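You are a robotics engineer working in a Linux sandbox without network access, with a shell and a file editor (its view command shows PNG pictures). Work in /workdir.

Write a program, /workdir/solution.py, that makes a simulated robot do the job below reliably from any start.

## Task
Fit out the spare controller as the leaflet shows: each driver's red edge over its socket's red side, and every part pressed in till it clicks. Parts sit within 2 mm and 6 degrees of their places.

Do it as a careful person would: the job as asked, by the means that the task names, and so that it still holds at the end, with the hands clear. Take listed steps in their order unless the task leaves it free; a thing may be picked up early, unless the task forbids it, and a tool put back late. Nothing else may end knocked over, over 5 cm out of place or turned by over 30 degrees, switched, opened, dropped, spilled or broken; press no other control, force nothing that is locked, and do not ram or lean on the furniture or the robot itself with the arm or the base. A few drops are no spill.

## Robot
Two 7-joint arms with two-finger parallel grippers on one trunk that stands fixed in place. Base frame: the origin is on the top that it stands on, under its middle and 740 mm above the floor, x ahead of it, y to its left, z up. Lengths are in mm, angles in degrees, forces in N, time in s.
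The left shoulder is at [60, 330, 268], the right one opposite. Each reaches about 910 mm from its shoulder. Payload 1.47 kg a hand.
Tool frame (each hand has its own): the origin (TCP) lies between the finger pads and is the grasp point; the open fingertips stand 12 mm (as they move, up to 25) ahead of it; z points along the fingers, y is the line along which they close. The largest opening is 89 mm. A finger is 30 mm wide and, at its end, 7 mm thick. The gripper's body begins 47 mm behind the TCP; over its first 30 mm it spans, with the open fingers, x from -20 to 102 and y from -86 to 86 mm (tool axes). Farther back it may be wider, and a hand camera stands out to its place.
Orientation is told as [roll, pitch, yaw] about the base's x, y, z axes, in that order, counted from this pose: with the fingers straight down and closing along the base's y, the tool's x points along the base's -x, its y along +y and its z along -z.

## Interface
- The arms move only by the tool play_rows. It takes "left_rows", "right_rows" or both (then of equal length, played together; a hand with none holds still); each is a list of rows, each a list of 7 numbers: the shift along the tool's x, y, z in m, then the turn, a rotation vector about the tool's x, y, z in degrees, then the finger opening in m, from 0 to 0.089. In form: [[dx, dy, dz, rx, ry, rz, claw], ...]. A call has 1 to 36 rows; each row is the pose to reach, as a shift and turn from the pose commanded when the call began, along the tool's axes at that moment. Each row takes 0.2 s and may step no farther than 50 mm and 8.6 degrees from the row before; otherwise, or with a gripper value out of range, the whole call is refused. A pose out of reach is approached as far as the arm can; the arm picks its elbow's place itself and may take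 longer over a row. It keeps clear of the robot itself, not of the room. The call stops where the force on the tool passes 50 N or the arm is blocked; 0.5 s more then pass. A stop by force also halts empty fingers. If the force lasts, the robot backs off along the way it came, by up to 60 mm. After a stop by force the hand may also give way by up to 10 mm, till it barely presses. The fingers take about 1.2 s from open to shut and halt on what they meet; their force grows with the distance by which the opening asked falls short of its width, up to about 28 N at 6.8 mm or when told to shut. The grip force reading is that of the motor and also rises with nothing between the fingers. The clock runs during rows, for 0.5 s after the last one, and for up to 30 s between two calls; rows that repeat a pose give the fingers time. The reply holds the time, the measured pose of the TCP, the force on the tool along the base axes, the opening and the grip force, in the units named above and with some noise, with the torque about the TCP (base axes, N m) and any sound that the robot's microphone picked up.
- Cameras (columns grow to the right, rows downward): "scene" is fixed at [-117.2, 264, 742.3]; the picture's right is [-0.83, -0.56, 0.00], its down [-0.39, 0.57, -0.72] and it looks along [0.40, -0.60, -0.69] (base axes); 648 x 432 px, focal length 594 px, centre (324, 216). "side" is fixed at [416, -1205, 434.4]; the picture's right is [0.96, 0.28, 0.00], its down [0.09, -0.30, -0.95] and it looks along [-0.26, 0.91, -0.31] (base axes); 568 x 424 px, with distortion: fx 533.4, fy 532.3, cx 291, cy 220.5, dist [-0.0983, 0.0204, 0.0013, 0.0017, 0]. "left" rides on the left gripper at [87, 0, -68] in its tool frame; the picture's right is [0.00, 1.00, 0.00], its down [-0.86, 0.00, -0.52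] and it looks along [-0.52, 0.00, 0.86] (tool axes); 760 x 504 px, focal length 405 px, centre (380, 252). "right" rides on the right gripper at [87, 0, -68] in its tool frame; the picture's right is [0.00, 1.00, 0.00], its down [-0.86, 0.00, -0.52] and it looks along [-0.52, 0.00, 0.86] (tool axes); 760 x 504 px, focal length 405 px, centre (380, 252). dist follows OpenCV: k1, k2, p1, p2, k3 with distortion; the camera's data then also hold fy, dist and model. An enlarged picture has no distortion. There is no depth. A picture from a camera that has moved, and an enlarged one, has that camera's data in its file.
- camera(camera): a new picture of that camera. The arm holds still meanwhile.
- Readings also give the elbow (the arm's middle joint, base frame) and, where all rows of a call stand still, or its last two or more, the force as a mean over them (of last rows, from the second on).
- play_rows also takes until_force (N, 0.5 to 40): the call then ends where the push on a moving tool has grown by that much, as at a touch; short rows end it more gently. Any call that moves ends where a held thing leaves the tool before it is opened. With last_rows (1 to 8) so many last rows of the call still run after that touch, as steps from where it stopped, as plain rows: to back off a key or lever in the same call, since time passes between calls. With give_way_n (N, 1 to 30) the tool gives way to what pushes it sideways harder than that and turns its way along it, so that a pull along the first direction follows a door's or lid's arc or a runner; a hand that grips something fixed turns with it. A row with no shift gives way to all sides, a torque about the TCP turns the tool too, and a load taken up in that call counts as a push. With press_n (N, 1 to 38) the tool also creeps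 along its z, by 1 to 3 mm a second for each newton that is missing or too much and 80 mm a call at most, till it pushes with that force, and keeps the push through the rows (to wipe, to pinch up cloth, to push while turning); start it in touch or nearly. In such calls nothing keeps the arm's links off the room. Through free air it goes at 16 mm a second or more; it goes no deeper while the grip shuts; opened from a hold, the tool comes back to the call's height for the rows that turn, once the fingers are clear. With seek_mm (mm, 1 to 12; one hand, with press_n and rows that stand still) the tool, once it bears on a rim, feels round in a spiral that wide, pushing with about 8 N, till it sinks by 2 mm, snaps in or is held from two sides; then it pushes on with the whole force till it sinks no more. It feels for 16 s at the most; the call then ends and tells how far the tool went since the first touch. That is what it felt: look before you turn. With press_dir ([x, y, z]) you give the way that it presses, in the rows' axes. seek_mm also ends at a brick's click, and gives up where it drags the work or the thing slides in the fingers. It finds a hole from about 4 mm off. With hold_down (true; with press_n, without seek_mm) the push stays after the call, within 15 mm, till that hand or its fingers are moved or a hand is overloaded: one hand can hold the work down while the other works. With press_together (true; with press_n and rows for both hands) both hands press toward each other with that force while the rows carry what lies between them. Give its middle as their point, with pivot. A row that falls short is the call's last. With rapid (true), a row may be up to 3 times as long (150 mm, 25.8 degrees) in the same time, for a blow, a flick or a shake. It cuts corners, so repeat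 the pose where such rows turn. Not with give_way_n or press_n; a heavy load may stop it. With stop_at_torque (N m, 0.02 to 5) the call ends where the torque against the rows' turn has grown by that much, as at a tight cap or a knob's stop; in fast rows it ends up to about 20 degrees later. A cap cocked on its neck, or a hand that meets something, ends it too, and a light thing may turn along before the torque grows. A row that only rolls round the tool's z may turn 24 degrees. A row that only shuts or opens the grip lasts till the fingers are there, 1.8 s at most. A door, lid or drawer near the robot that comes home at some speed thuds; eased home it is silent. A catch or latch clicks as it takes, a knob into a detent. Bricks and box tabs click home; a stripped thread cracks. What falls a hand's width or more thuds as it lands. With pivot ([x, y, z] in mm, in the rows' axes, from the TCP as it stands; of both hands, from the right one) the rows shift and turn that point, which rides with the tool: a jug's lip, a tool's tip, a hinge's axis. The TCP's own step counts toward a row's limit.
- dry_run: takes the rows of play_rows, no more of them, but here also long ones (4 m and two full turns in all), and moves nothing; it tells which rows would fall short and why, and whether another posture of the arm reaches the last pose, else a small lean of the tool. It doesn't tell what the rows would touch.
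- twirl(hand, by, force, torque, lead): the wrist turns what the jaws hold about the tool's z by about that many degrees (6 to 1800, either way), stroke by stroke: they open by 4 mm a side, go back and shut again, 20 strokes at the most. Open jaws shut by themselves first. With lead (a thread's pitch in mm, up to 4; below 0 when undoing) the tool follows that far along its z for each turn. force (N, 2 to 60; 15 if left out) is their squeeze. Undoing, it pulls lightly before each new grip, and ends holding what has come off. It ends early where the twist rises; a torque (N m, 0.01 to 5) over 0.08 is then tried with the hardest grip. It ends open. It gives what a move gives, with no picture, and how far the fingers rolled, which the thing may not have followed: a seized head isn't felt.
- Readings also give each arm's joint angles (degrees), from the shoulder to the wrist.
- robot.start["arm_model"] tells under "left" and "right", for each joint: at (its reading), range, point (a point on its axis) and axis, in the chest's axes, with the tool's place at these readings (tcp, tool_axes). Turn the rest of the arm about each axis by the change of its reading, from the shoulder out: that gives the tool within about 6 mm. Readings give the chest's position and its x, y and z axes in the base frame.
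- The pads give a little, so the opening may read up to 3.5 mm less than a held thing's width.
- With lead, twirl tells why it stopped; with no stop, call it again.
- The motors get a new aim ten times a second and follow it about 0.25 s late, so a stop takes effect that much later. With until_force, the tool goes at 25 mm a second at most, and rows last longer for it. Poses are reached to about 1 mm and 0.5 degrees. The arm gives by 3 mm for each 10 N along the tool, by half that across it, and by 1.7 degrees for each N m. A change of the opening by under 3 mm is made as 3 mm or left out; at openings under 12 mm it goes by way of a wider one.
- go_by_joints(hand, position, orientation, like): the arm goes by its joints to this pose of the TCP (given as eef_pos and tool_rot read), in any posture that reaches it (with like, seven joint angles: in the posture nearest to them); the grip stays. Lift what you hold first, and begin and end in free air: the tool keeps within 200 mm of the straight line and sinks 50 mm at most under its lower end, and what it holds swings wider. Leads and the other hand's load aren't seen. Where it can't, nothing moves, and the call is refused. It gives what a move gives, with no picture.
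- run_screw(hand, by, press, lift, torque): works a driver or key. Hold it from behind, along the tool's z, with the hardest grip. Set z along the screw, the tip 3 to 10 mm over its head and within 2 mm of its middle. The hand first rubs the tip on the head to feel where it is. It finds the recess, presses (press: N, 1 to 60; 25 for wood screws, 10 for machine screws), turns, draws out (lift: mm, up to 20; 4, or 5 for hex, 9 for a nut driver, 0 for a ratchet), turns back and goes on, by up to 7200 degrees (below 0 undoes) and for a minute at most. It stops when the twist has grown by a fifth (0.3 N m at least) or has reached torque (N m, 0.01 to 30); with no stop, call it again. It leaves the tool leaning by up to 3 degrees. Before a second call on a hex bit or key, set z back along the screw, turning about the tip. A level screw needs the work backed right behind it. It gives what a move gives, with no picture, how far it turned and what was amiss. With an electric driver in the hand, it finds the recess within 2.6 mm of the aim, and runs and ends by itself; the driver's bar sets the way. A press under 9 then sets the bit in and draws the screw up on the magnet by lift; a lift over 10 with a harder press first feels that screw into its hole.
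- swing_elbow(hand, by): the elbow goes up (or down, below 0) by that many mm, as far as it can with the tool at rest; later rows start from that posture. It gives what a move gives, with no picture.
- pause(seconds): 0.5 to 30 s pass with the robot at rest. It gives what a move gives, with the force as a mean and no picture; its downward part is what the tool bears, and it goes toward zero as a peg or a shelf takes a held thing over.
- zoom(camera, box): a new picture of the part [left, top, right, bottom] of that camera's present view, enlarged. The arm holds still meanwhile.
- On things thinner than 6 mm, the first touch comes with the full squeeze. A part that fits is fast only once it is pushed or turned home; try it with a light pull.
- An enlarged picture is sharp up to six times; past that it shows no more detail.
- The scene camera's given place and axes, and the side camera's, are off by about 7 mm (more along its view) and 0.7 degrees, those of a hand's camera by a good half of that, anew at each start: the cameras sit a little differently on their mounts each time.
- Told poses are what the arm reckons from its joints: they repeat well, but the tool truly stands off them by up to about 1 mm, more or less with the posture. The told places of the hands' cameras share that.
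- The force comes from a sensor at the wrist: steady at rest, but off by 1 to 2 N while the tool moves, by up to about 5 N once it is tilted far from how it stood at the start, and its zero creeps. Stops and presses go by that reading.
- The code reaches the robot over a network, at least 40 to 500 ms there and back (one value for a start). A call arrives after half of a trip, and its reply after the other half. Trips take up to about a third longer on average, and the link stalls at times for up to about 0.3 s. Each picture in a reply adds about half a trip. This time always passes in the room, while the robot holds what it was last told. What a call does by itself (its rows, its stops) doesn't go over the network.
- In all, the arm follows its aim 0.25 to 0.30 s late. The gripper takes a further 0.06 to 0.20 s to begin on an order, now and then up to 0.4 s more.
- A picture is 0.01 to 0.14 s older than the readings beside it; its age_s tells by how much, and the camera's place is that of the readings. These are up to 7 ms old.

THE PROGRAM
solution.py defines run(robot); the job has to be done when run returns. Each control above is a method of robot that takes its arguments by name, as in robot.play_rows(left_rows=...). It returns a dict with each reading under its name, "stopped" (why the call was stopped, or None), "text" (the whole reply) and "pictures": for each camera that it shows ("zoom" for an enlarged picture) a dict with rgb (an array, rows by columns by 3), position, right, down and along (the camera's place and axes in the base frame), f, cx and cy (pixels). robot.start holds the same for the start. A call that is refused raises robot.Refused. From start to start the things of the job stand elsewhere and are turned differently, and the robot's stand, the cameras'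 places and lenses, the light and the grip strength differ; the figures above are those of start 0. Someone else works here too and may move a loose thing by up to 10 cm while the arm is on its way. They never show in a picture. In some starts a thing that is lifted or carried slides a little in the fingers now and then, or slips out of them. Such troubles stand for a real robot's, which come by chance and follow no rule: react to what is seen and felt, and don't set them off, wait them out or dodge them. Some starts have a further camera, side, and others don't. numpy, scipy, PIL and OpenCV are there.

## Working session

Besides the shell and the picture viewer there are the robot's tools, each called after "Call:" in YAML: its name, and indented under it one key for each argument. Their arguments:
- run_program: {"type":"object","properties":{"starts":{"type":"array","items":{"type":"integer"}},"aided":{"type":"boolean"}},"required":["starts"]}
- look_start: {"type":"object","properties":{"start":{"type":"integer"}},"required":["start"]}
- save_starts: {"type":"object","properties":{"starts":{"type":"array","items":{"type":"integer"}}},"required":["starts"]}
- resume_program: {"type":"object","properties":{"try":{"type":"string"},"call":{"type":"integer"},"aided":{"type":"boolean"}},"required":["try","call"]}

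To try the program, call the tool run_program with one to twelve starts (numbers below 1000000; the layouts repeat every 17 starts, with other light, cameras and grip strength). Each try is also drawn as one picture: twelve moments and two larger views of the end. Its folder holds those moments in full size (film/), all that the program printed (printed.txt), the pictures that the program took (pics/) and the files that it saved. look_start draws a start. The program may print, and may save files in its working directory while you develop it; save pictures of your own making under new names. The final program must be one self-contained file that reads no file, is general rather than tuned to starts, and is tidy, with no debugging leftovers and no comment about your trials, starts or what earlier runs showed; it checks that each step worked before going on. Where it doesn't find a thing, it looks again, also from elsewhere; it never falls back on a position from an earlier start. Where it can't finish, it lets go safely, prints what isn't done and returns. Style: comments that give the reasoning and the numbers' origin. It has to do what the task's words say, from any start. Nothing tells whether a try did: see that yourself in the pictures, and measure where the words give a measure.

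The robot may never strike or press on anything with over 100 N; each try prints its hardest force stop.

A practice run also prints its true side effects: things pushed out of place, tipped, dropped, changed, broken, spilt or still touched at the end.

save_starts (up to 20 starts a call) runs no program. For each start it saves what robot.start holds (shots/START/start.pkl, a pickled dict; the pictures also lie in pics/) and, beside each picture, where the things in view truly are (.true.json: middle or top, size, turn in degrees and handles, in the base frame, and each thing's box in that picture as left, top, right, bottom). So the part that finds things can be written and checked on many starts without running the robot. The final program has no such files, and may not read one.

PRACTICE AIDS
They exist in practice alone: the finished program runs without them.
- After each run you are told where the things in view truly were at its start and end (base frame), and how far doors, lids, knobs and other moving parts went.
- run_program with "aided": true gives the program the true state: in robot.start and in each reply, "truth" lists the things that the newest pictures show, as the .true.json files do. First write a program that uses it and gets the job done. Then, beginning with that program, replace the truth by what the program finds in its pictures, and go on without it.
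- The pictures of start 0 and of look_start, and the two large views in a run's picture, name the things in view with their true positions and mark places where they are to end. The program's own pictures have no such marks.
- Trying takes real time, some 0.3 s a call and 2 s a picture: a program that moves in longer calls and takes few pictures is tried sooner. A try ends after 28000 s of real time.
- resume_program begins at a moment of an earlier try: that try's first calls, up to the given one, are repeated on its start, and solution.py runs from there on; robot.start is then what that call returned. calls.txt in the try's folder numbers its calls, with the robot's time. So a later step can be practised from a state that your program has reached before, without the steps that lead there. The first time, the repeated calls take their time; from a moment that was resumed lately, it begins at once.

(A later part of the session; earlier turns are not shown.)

```bash
cd /workdir && wc -l src/* && ls runs | tail -15
```

```text
   68 src/10_geometry.py
   81 src/20_shapes.py
   67 src/25_models.py
  216 src/30_fitting.py
  308 src/40_hand.py
   72 src/50_parts.py
  137 src/60_search.py
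  129 src/62_fallen.py
  135 src/64_grips.py
  575 src/70_job.py
 1788 total
036_start40
036_start41
036_start43
037_start44
037_start45
037_start46
037_start47
037_start48
037_start49
037_start50
037_start51
037_start52
037_start53
037_start54
037_start55
```

```bash
cd /workdir && cat src/70_job.py
```

```text
# ---------------------------------------------------------------- the job

SURE = 0.5  # right fits find 0.6 to 0.9 of the edges that they expect, wrong ones less than 0.4
LIKELY = 0.42  # enough for a thing that is known to be there, and may be half hidden
LOOK_RISE = 33.0  # from this far above a grip, the camera sees the whole part in front of the fingers
TABLE_END = -325.0  # along the y of the board, which is screwed down
# Where parts may be put down, in the board's frame. The arm leans far enough for a turn only at y < -535.
END_SPOTS = [(x, y, 0) for y in range(-285, -130, 15) for x in range(-75, 76, 15)]
SIDE_SPOTS = [(x, y, 0) for x in (80, 100) for y in range(-125, 226, 25)]


class Job:
    def __init__(self, robot):
        self.hand = Hand(robot)
        self.parts = [Part(*step) for step in LEAFLET]
        self.board = None
        self.white = None  # the table's colour
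        self.carried = None  # the part in the fingers
        self.held = None  # its pose in the tool frame
        self.taken_at = None  # the tool's pose when it was gripped
        self.swerve = 0  # -1, 0 or 1: what hasn't been found is looked for from a little to one side

    def goal(self, part):
        return self.board @ part.seat

    def things(self, but=None):
        """Shapes and poses of the parts at rest."""
        return [(part.shape, self.goal(part) if part.home else part.place)
                for part in self.parts if part is not but and (part.home or part.place is not None)]

    def scenery(self, but):
        """All that is known to stand on the table, but for one part."""
        stand = [(PEDESTAL, part.stand) for part in self.parts if part.stand is not None]
        return [(BOARD, self.board), (TRAY, self.board), *stand, *self.things(but)]

    def on_table(self, point):
        return apply(inverse(self.board), point)[1] > TABLE_END + 5 and np.linalg.norm((point - COLUMN)[:2]) > 68

    # Looking

    def look_out(self, lookout):
        self.hand.travel([shifted(lookout, [0, 50 * self.swerve, 0])], [lookout])
        self.hand.jaws(0)  # shut fingers hide only the robot's own foot
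        return self.hand.look()

    def find_board(self):
        hand = self.hand
        hand.take_posture(FLIPPED_LEFT)
        hand.jaws(89)
        for lookout in LOOKOUTS:
            hand.travel([lookout])
            if hand.calibrate():
                break
        for lookout in LOOKOUTS:
            view = self.look_out(lookout)
            self.white = table_colour(view)
            for guesses in board_guesses(view, self.white):
                board, score = locate(hand.zoom(apply(guesses[0], BOARD.corners), 18), BOARD, guesses, 12,
                                      [3, 3, 3, 1, 1, 6], around=[hand.fingers()])
                if score > SURE:
                    self.board = hand.level(board)
                    return
        raise Trouble("the board is not found")

    def survey(self):
        """Find anew all the parts that should still stand as laid out, from as many lookouts as it takes."""
        loose = [part for part in self.parts if not part.home and part.astray is None]
        for part in loose:
            part.place = None
        for lookout in LOOKOUTS:
            view = self.look_out(lookout)
            # Parts rich in edges come first: a plain fuse half fits a driver of its colour.
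            for kind in sorted(dict.fromkeys(part.kind for part in loose), key=lambda kind: -len(kind.shape.points)):
                self.search(view, kind, [part for part in loose if part.kind is kind and part.place is None])
            if all(part.place is not None for part in loose):
                return

    def search(self, view, kind, wanted):
        """Give the wanted parts the places that fit best."""
        taken, fits = [] if kind is BRIDGE else [(BOARD, self.board), *self.things()], []
        for guesses in part_guesses(view, self.white, kind):
            if sum(score > 0.65 for score, _ in fits) >= len(wanted):
                break
            if self.on_table(guesses[0][:3, 3]) and not any(covers(*thing, guesses[0][:3, 3], 3) for thing in taken):
                place, score = self.identify(kind, guesses, 10)
                if score > SURE + 0.3 * wanted[0].missed_at(place[:3, 3], 6):
                    fits.append((score, place))
                    taken.append((kind.shape, place))
        for part, (_, place) in zip(wanted, sorted(fits, key=lambda fit: -fit[0])):
            self.note_upright(part, place, kind.level)
            part.stand = part.place if kind.loose is not kind.shape else None

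    def note_upright(self, part, place, level):
        """Either way round fits a part with two like ends; take the way that needs the lesser turn."""
        yaw = yaw_of(self.board) + wrap(yaw_of(place) - yaw_of(self.board), part.kind.period)
        part.place = pose([*place[:2, 3], level], turn(z=yaw))

    def identify(self, kind, guesses, radius):
        """Pose and support of an upright part near the guesses, from an enlarged picture."""
        view = self.hand.zoom(apply(guesses[0], kind.loose.corners), radius + 6)
        place, score = locate(view, kind.loose, guesses, radius, [3, 3, kind.depth, 0.3, 0.3, 6], around=[self.hand.fingers()])
        return red_way_round([view], kind, place), score

    def examine(self, part, spot):
        """Look for the part, any way up, round a spot."""
        kind = part.kind
        spot = np.array([*spot[:2], 22 if kind is BRIDGE else 12])  # about the height of its middle
        least, within = (0.46, 70) if kind is BRIDGE else (0.55, 28)  # the bridge's rounded corners fit no box
        for _ in range(2):
            views = self.hand.look_round(spot, kind is BRIDGE, 20 * self.swerve)
            place, score = find_lying(views, self.white, kind, spot, self.scenery(part))
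            if score < least:
                return
            aimed_at, spot = spot, apply(place, kind.shape.middle)
            if np.linalg.norm(spot - aimed_at) < within:  # at the pictures' edge too little shows to be sure
                part.place, part.astray = place, spot
                if place[2, 2] > np.cos(np.radians(6)):
                    levels = [level for level in (kind.legs, kind.level) if abs(level - place[2, 3]) < 2]
                    self.note_upright(part, place, [*levels, place[2, 3]][0])
                return

    def hunt(self, part):
        """Examine each patch of the part's colour that no known thing explains, the likeliest first."""
        kind = part.kind
        last = (self.goal(part)[:3, 3] if part.astray is None else part.astray)[:2]
        for lookout in LOOKOUTS:
            view = self.look_out(lookout)
            spots = stray_spots(view, self.white, kind, [self.hand.fingers(), *self.scenery(part)])
            spots.sort(key=lambda spot: np.linalg.norm(spot[:2] - last))
            for spot in itertools.islice((s for s in spots if self.on_table(s) and not part.missed_at(s, 10)), 3):
                part.misses.append(spot)
                with contextlib.suppress(OutOfReach):
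                    self.examine(part, spot)
                if part.place is not None:
                    return

    def find(self, part):
        if part.place is None and part.astray is None:
            self.survey()
        if part.place is None and part.astray is not None:
            self.examine(part, part.astray)
        if part.place is None:
            self.hunt(part)
            part.misses = []
        if part.place is None:
            self.swerve = (self.swerve + 2) % 3 - 1
            raise Hidden("it is not found")

    def measure(self, part, radius):
        """Fit the held part and the board in one picture, so that the camera's errors drop out between them."""
        hand = self.hand
        place = hand.pose @ self.held
        view = hand.zoom(np.r_[apply(place, part.shape.corners), apply(self.goal(part), part.shape.corners)], 14)
        place, score = find_held(view, part.shape, place, hand.fingers(), radius)
        if score < LIKELY:
            raise Trouble("it is not seen in the fingers")
        self.sight_board(view, [(part.shape, place)])
        self.held = inverse(hand.pose) @ place
        return view

    def sight_board(self, view, around):
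        board, score = locate(view, BOARD, [self.board], 4, [2, 2, 2, 0.3, 0.3, 0.5],
                              around=[*around, self.hand.fingers(), *self.things()])
        if score > LIKELY:  # it is screwed down, so the last sighting holds where this one is poor
            self.board = board

    def standing(self, part):
        """How high the part stands above its seat, seen from close by; None if it isn't in its holes."""
        goal = self.goal(part)
        view = self.hand.zoom(apply(goal, part.shape.corners), 16)
        self.sight_board(view, [(part.shape, goal)])
        goal, around = self.goal(part), [(BOARD, self.board), self.hand.fingers(), *self.things()]
        fits = [refine([view], part.shape, goal @ pose([0, 0, rise]), [0.15, 0.15, 2, 0.5, 0.5, 0.5], around=around,
                       steps=(0.6, 0.4, 0.3)) for rise in np.arange(0, part.kind.legs)]
        scores = [support([view], part.shape, place, around) for place in fits]
        return (inverse(goal) @ fits[np.argmax(scores)])[2, 3] if max(scores) > SURE else None

    # Taking and putting down

    def pick(self, part, goal):
        """Take an upright part in a grip, and with the arm in a posture, that can also bring it to `goal`."""
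        hand, kind = self.hand, part.kind
        seen, part.place = part.place, None
        part.failures += 1
        hand.jaws(kind.width + 14)
        # Next to the robot's column the wrist has to lean away from it. The way is tried with some room to spare.
        grips = [kind.grip(lean) for lean in (0, 10, 20, 25)]
        way = [shifted(seen, [0, 0, LOOK_RISE]), seen @ nudge([-4, 0, -2, 0, 0, 4]), seen @ nudge([-4, 0, -2, 0, 0, -4]),
               raised(seen, CLEAR_LEVEL), raised(goal, CLEAR_LEVEL), shifted(goal, [-2, 0, -8])]
        grip = grips[hand.travel(*[[place @ grip for place in way] for grip in grips])]
        guesses = [seen @ pose(rotation=turn(z=end + off)) for end in range(0, kind.period, 180) for off in (0, -4, 4)]
        place, score = self.identify(kind, guesses, 9)
        if score < SURE:
            part.misses.append(seen[:3, 3])
            raise Trouble("it is no longer where it was seen")
        if gap(place, seen)[1] > 90:
            self.note_upright(part, place, seen[2, 3])
            raise Trouble("its red edge is on the other side")
        place = pose(place[:3, 3], turn(z=yaw_of(place)))
        hand.move(shifted(place @ grip, [0, 0, LOOK_RISE - 5]))
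        self.take(part, place, place @ grip, (kind.width - 2, kind.width + 2))

    def take(self, part, place, tool, widths, sound=0.0):
        """Lower the open fingers round the part, shut them and lift it.

        A grip close to the ground goes up to `sound` mm deeper than planned, to feel where that is."""
        hand = self.hand
        part.place = None
        if not hand.grope(shifted(tool, [0, 0, -sound]), stride=1.5 if sound else 5, force=3 if sound else 5):
            inside = pinched(apply(place, part.shape.points), hand.pose)
            if not sound or not np.any(inside[:, 2] < fingertips(hand.width) - 2.5):
                raise Trouble("the fingers met something on their way down")
            hand.move(shifted(hand.aim, [0, 0, hand.pose[2, 3] - hand.aim[2, 3] + 0.6]))
        hand.jaws(0)
        if not widths[0] < hand.width < widths[1]:
            raise Trouble("the fingers did not close on it")
        # The pads have centred and squared it; its height and its place along them are as seen.
        strayed = (inverse(hand.pose) @ place - inverse(tool) @ place)[:3, 3] * [1, 0, 1]
        self.carried, self.held = part, squared(part.shape, shifted(inverse(tool) @ place, strayed))
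        hand.holding, hand.load = hand.width + 1, apply(self.held, part.shape.corners)
        self.taken_at, part.failures, part.firm = hand.pose, 0, False
        hand.move(shifted(hand.aim, [0, 0, 12]), stride=3)

    def let_go(self):
        hand = self.hand
        self.carried.astray, self.carried = apply(hand.pose @ self.held, self.carried.shape.middle), None
        hand.play([between(hand.aim, hand.pose, 0.8)])  # take off the load first
        hand.jaws(hand.width + 9)
        hand.move(shifted(hand.aim, [0, 0, LOOK_RISE]), stride=10)

    def berths(self, part, rotation, avoid=()):
        """Poses on free pieces of the table for a part turned so, with room for its next grip; nearest the board first."""
        kind, relief = part.kind, Relief([*self.scenery(part), *avoid])
        square = square_rests(kind, pose(rotation=rotation), self.board)[0]
        place, later = (resting(kind.shape, way) for way in (rotation, square))
        lying = square[2, 2] < 0.7
        tool, width = grip_from_side(kind, later) if lying else (later @ kind.grip(), kind.width)
        points, hand = apply(place, kind.shape.points), apply(tool, hand_points(width + 26))
        spots = apply(self.board, END_SPOTS + ([] if lying else SIDE_SPOTS)) * [1, 1, 0]
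        for spot in sorted(spots, key=lambda spot: np.linalg.norm(spot - self.board[:3, 3])):
            if ((spot[1] < -535 or not lying) and apply(inverse(self.board), points + spot)[:, 1].min() > TABLE_END + 12
                    and relief.apart(points + spot) > (12 if kind is BRIDGE else 22) and relief.room(hand + spot) > 1):
                yield shifted(place, spot)

    def put_down(self, part, rotations, avoid=()):
        """Lower the held part onto a free piece of the table, turned in the first of these ways that is in reach."""
        hand, relief = self.hand, Relief(self.scenery(part))
        tools, opened = [], hand_points(hand.width + 9)
        for rotation in rotations:
            options = [place @ inverse(self.held) for place in self.berths(part, rotation, avoid)]
            # Leaning fingers may reach the table before the part does.
            options = [shifted(tool, [0, 0, max(0, -apply(tool, opened)[:, 2].min())]) for tool in options]
            tools += [tool for tool in options if relief.room(apply(tool, opened)) > 1][:9:4]
        if not tools:
            raise Trouble("there is no room to put it down")
        hand.travel(*[[shifted(tool, [0, 0, rise]) for rise in (10, -4)] for tool in tools])
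        hand.grope(shifted(hand.aim, [0, 0, -18]), stride=1.2, force=3)
        place = hand.pose @ self.held
        self.let_go()
        if place[2, 2] > 0.9 and part.kind.stands:
            self.note_upright(part, place, part.kind.legs)

    # Righting a fallen part

    def handy(self, part):
        """Whether the part stands upright, facing roughly as it will on the board, with room for the usual grip."""
        place, kind = part.place, part.kind
        hand = apply(place @ kind.grip(), hand_points(kind.width + 14))
        return (place[2, 2] > 0.999 and abs(wrap(yaw_of(place) - yaw_of(self.board))) < 60 and part.failures < 2
                and Relief(self.scenery(part)).room(hand) > 0)

    def turnable(self, part):
        """Whether the part lies at the table's end, facing the right way, with room for a grip from the side."""
        place, kind = part.place, part.kind
        x, y, _ = apply(place, kind.shape.middle)
        rest = square_rests(kind, place, self.board)[0]
        skew = turn_of(place[:3, :3] @ rest.T)
        if rest[2, 2] > 0.7 or abs(skew[2]) > 12 or np.linalg.norm(skew[:2]) > 20 or not (175 < x < 380 and y < -525):
            return False
        tool, width = grip_from_side(kind, place)
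        return (apply(place, kind.shape.points)[:, 2].min() < 2
                and Relief(self.scenery(part)).room(apply(tool, hand_points(width + 14))) > 0)

    def in_holes(self, part):
        off = inverse(self.goal(part)) @ part.place
        return (np.linalg.norm(off[:2, 3]) < 2.5 and off[2, 3] < part.kind.legs - 1 and off[2, 2] > 0.985
                and abs(wrap(yaw_of(off), part.kind.period)) < 8)

    def fetch(self, part):
        """Take the part from above as it lies, and put it down facing the way that its next step needs."""
        hand, place, relief = self.hand, part.place, Relief(self.scenery(part))
        grips = grips_from_above(part.shape, place, relief)
        rests = square_rests(part.kind, place, self.board)
        makeshifts = [between(place, pose(rotation=rests[0]), 0.5)[:3, :3], place[:3, :3]]
        wanted, others = ([berth for rotation in rotations for berth in itertools.islice(self.berths(part, rotation), 1)]
                          for rotations in (rests, makeshifts))
        part.place = None
        if not grips or not wanted + others:
            raise Hidden("the fingers find no room round it")
        grips = grips[min(part.failures, len(grips) - 1):]  # what has just failed would fail again
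        part.failures += 1
        if part.astray[1] < -525:
            self.face_end(part.astray)
        # Best is a grip that can also put it down as wanted; else it is turned the rest of the way at a second go.
        tool, opening = self.approach(place, (grips[:4], wanted), (grips[:4], others), (grips[4:12], wanted + others),
                                      (grips, [place]))
        hand.jaws(opening)
        self.take(part, place, tool, (3, opening - 1), sound=0.7)
        lying = hand.pose @ self.held
        self.put_down(part, [*rests, between(lying, pose(rotation=rests[0]), 0.5)[:3, :3], lying[:3, :3]])

    def approach(self, place, *groups):
        """Go above the first grip that can bring a part from `place` to a berth; each group is grips and berths."""
        for grips, berths in groups:
            plans = list(itertools.product(berths, grips))
            ways = [[shifted(tool, [0, 0, 45]), shifted(tool, [0, 0, -2]), raised(tool, 90), raised(end, 90), end]
                    for berth, (tool, _) in plans for end in [berth @ inverse(place) @ tool]]
            if ways:
                with contextlib.suppress(OutOfReach):
                    return plans[self.hand.travel(*ways)][1]
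        raise OutOfReach("it is out of reach")

    def face_end(self, spot):
        """Bring the arm into the posture in which it works at the table's end."""
        over = upright(*spot[:2], 200, 260)
        self.hand.take_posture(PLAIN)
        self.hand.swing(over, SIDEWAYS)

    def turn_up(self, part):
        """Give the part a quarter turn. Standing, it is put down for the usual grip; a fuse can't stand, and stays held."""
        hand, kind, place = self.hand, part.kind, part.place
        if place[2, 0] < -0.7 and kind.period == 180:
            place = place @ pose(rotation=turn(z=180))  # its x then points to the camera, as in the usual grip
        tool, width = grip_from_side(kind, place)
        part.place = None
        self.face_end(part.astray)
        hand.jaws(width + 14)
        hand.travel([shifted(tool, [0, 0, 45]), shifted(tool, [0, 0, -2])])
        self.take(part, place, tool, (width - 3, width + 3), sound=1.5 if tool[2, 3] < 25 else 0.0)
        tilt = np.degrees(np.arccos(place[2, 2]))
        turned = turn(*-tool[:3, 1] * (90 if tilt > 135 else min(tilt, MOST_TURN))) @ (tool @ self.held)[:3, :3]
        if tilt > 135:
            self.put_down(part, [turned])
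        elif kind.stands:
            off = wrap(yaw_of(self.board) - yaw_of(turned), kind.period)
            self.put_down(part, [turn(z=off) @ turned, turned])

    def bring_up(self, part):
        """Get the part ready for the usual grip, or into the fingers, or find it in its holes."""
        for _ in range(8):
            self.find(part)
            if self.in_holes(part) or self.handy(part):
                return
            if part.astray is None:  # seen only from afar so far
                part.astray, part.place = part.place[:3, 3], None
            elif self.turnable(part):
                self.turn_up(part)
            else:
                self.fetch(part)
            if self.hand.holding:
                return
        raise Trouble("it can't be stood up")

    def make_way(self, uncover):
        """Move the bridge if it is in the way of the seats yet to be filled, or to `uncover` what may lie under it."""
        bridge = self.parts[-1]
        self.find(bridge)
        there = [(bridge.shape, bridge.place)]
        seats = [part.seat[:3, 3] + [x, 0, 0] for part in self.parts[:-1] if not part.home for x in (-10, 10)]
        if not uncover and Relief(there).apart(apply(self.board, seats)) > 17:
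            return
        if not self.handy(bridge):
            return self.bring_up(bridge)
        square, avoid = turn(z=yaw_of(self.board)), there if uncover else []
        berth = next(self.berths(bridge, square, avoid), None)
        if berth is None:
            raise Trouble("there is no room to put the bridge aside")
        self.pick(bridge, berth)
        self.put_down(bridge, [square], avoid)

    def make_ready(self, part):
        """Find the part, clear its way and stand it up. If it twice can't be got at, the bridge may be on top of it."""
        try:
            self.find(part)
            if part.kind is not BRIDGE:
                self.make_way(uncover=False)
            self.bring_up(part)
        except Hidden:
            part.hidden += 1
            if part.hidden == 2 and part.kind is not BRIDGE:
                self.make_way(uncover=True)
            raise

    # Inserting

    def carry_to(self, place):
        """The tool's pose that brings the held part's origin to that of `place`, without turning the tool."""
        return pose(place[:3, 3] - self.hand.pose[:3, :3] @ self.held[:3, 3], self.hand.aim[:3, :3])

    def offset(self, part):
        return inverse(self.goal(part)) @ self.hand.pose @ self.held

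    def hover(self, part):
        """Hold the part square to the board, its legs 12 mm over their holes."""
        hand = self.hand
        above = pose([0, 0, part.kind.legs + 12])
        for _ in range(3):
            self.measure(part, 4)
            if np.linalg.norm(turn_of(self.offset(part)) * [1, 1, 2 if part.kind is BRIDGE else 1]) < 0.8:
                return
            hand.move(self.goal(part) @ above @ inverse(self.held), stride=10)

    def feel(self, part):
        """Rest the legs on the rim of their holes and look.

        A picture tells where along a ray the part is only roughly, but the touch gives its height exactly."""
        hand, kind = self.hand, part.kind
        down, zero = -self.board[:3, 2], hand.force
        hand.move(self.carry_to(self.goal(part) @ pose([0, kind.aside, kind.legs + 5])), stride=10)
        if hand.move(self.carry_to(self.goal(part) @ pose([0, kind.aside, kind.legs - 6])), stride=1.2, until_force=3):
            raise Trouble("its legs did not meet the socket")
        hand.push(down, 0.8, 2.5, zero)
        view = self.measure(part, 1)
        place = hand.pose @ self.held
        ray = place[:3, 3] - view.eye
        excess = self.offset(part)[2, 3] - kind.legs
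        if abs(excess) > 4:
            raise Trouble("it met something other than its socket")
        self.held = inverse(hand.pose) @ shifted(place, ray * excess / (ray @ down))

    def enter(self, part, shift):
        """Lower the legs into their holes and push as hard as the grip allows. Tells whether they went in.

        Legs that found the holes' mouths sink over 1 mm under 7 N; on the rim they don't sink at all."""
        hand, legs = self.hand, part.kind.legs
        down, clicks = -self.board[:3, 2], hand.clicks
        hand.move(shifted(hand.aim, -4 * down))
        hand.move(self.carry_to(self.goal(part) @ pose([shift, 0, legs + 2.5])))
        zero = hand.force
        hand.move(self.carry_to(self.goal(part) @ pose([shift, 0, 1.5])), stride=1, until_force=5)
        # Parts begin to slide between the pads at about 23 N; tight slots yield to less while the part is rocked.
        for force, rock in ((6, 0), (13, 0), (17, 0.7), (20, 0.7), (20, 1.0), (20, 1.0), (20, 1.3), (20, 1.3), (20, 1.3)):
            depth = legs - self.offset(part)[2, 3]
            if force > 6 and depth < 0.6:
                return False
            if rock and depth < 3.2:
                hand.rock(rock)
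            if hand.clicks == clicks:
                hand.push(down, 1.2, force, zero)
            if hand.clicks > clicks:
                hand.play([shifted(hand.aim, 1.5 * down)] * 2)  # the click comes just before the seat
                return True
        rise = self.standing(part) or self.offset(part)[2, 3]  # only a picture tells a slide in the fingers
        return rise < legs - 2.3  # with less in its holes, a part falls over when let go

    def insert(self, part):
        """Bring the held part into its holes, and let go once it stands in them."""
        hand, kind = self.hand, part.kind
        hand.travel([self.goal(part) @ pose([0, 0, rise]) @ inverse(self.held) for rise in (kind.legs + 12, -3)])
        clicks = hand.clicks
        for shift in (0, 0, 0.7, -0.7, 1.4, -1.4, 2.1, -2.1):  # x, across the camera's view, is the least sure
            self.hover(part)
            self.feel(part)
            if self.enter(part, shift):
                part.firm = hand.clicks > clicks
                return self.let_go()
            self.back_off(12)
        raise Trouble("its legs do not go in")

    def back_off(self, by):
        hand = self.hand
        hand.move(shifted(hand.aim, hand.pose[:3, 3] - hand.aim[:3, 3] + [0, 0, by]), stride=5)

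    def press(self, part):
        """Push on the part's top with shut fingertips; a catch takes 35 N at the most."""
        hand, kind = self.hand, part.kind
        over = self.goal(part) @ upright(0, 0, kind.top + fingertips(0))
        down = -self.board[:3, 2]
        hand.jaws(0)
        hand.travel([shifted(over, -10 * down), shifted(over, 8 * down)])
        zero = hand.force
        hand.move(shifted(over, 4 * down), stride=1.5, until_force=4)
        hand.push(down, 1.5, 38, zero)
        if hand.force[2] - zero[2] < 30:
            hand.play([shifted(hand.aim, 1.5 * down)] * 2)  # the click comes just before the seat
        part.firm = True
        hand.move(shifted(over, -12 * down), stride=6)
        hand.move(shifted(self.goal(part) @ kind.grip(), -LOOK_RISE * down))

    def send_home(self, part):
        """Press till the part has clicked or borne the full force, and a picture shows it on its seat."""
        for _ in range(4):
            rise = self.standing(part)
            if rise is None:
                raise Trouble("it is not seen in its holes")
            if rise < 0.7 and part.firm:
                part.home = True
                return
            self.press(part)
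        raise Trouble("it does not go home")

    # The whole job

    def fit(self, part):
        hand = self.hand
        if self.board is None:
            self.find_board()
        self.make_ready(part)
        if not hand.holding and self.in_holes(part):
            rise, part.place = (inverse(self.goal(part)) @ part.place)[2, 3], None
            part.home = part.firm and rise < 1
            self.press(part)
        else:
            if not hand.holding:
                self.pick(part, self.goal(part))
            try:
                self.insert(part)
            except Trouble:
                if not hand.holding:
                    raise
                self.back_off(25)  # a second go in the same grip costs less than a new grip
                self.insert(part)
        if not part.home:
            self.send_home(part)

    def regain(self):
        """After a trouble, get the hand clear and empty."""
        hand, part = self.hand, self.carried
        if hand.holding:
            self.back_off(25)
            place = hand.pose @ self.held
            return self.put_down(part, [*square_rests(part.kind, place, self.board), place[:3, :3]])
        if part is not None:
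            part.astray, self.carried = hand.pose[:3, 3], None
        hand.jaws(min(max(hand.width + 5, hand.opening), 89))
        self.back_off(25)

    def abandon(self):
        """Lower what can't be put down properly where it was taken from, or else onto whatever is under it."""
        hand = self.hand
        if not hand.holding:
            return self.regain()
        with contextlib.suppress(OutOfReach):
            hand.travel([shifted(self.taken_at, [0, 0, 12])])
        hand.grope(shifted(hand.aim, [0, 0, -hand.aim[2, 3]]), stride=3, force=3)
        self.let_go()

    def attempt(self, what, step, *arguments):
        """Tells whether a step ran through."""
        try:
            step(*arguments)
        except (Trouble, self.hand.robot.Refused) as trouble:
            print(f"{what}: {trouble}")
            return False
        return True

    def run(self):
        self.attempt("parking the left hand", park_left, self.hand.robot)
        for part in self.parts:
            for _ in range(10):
                if self.attempt(part.name, self.fit, part):
                    break
                for way_out in (self.regain, self.abandon, self.abandon):
                    if self.attempt(part.name, way_out):
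                        break
            if not part.home:
                break  # the leaflet's order allows no later step
        self.attempt("drawing back", self.hand.retire)


def run(robot):
    job = Job(robot)
    job.run()
    left = [part.name for part in job.parts if not part.home]
    print("Not done: " + ", ".join(left) if left else "All ten parts are pressed home.")
```

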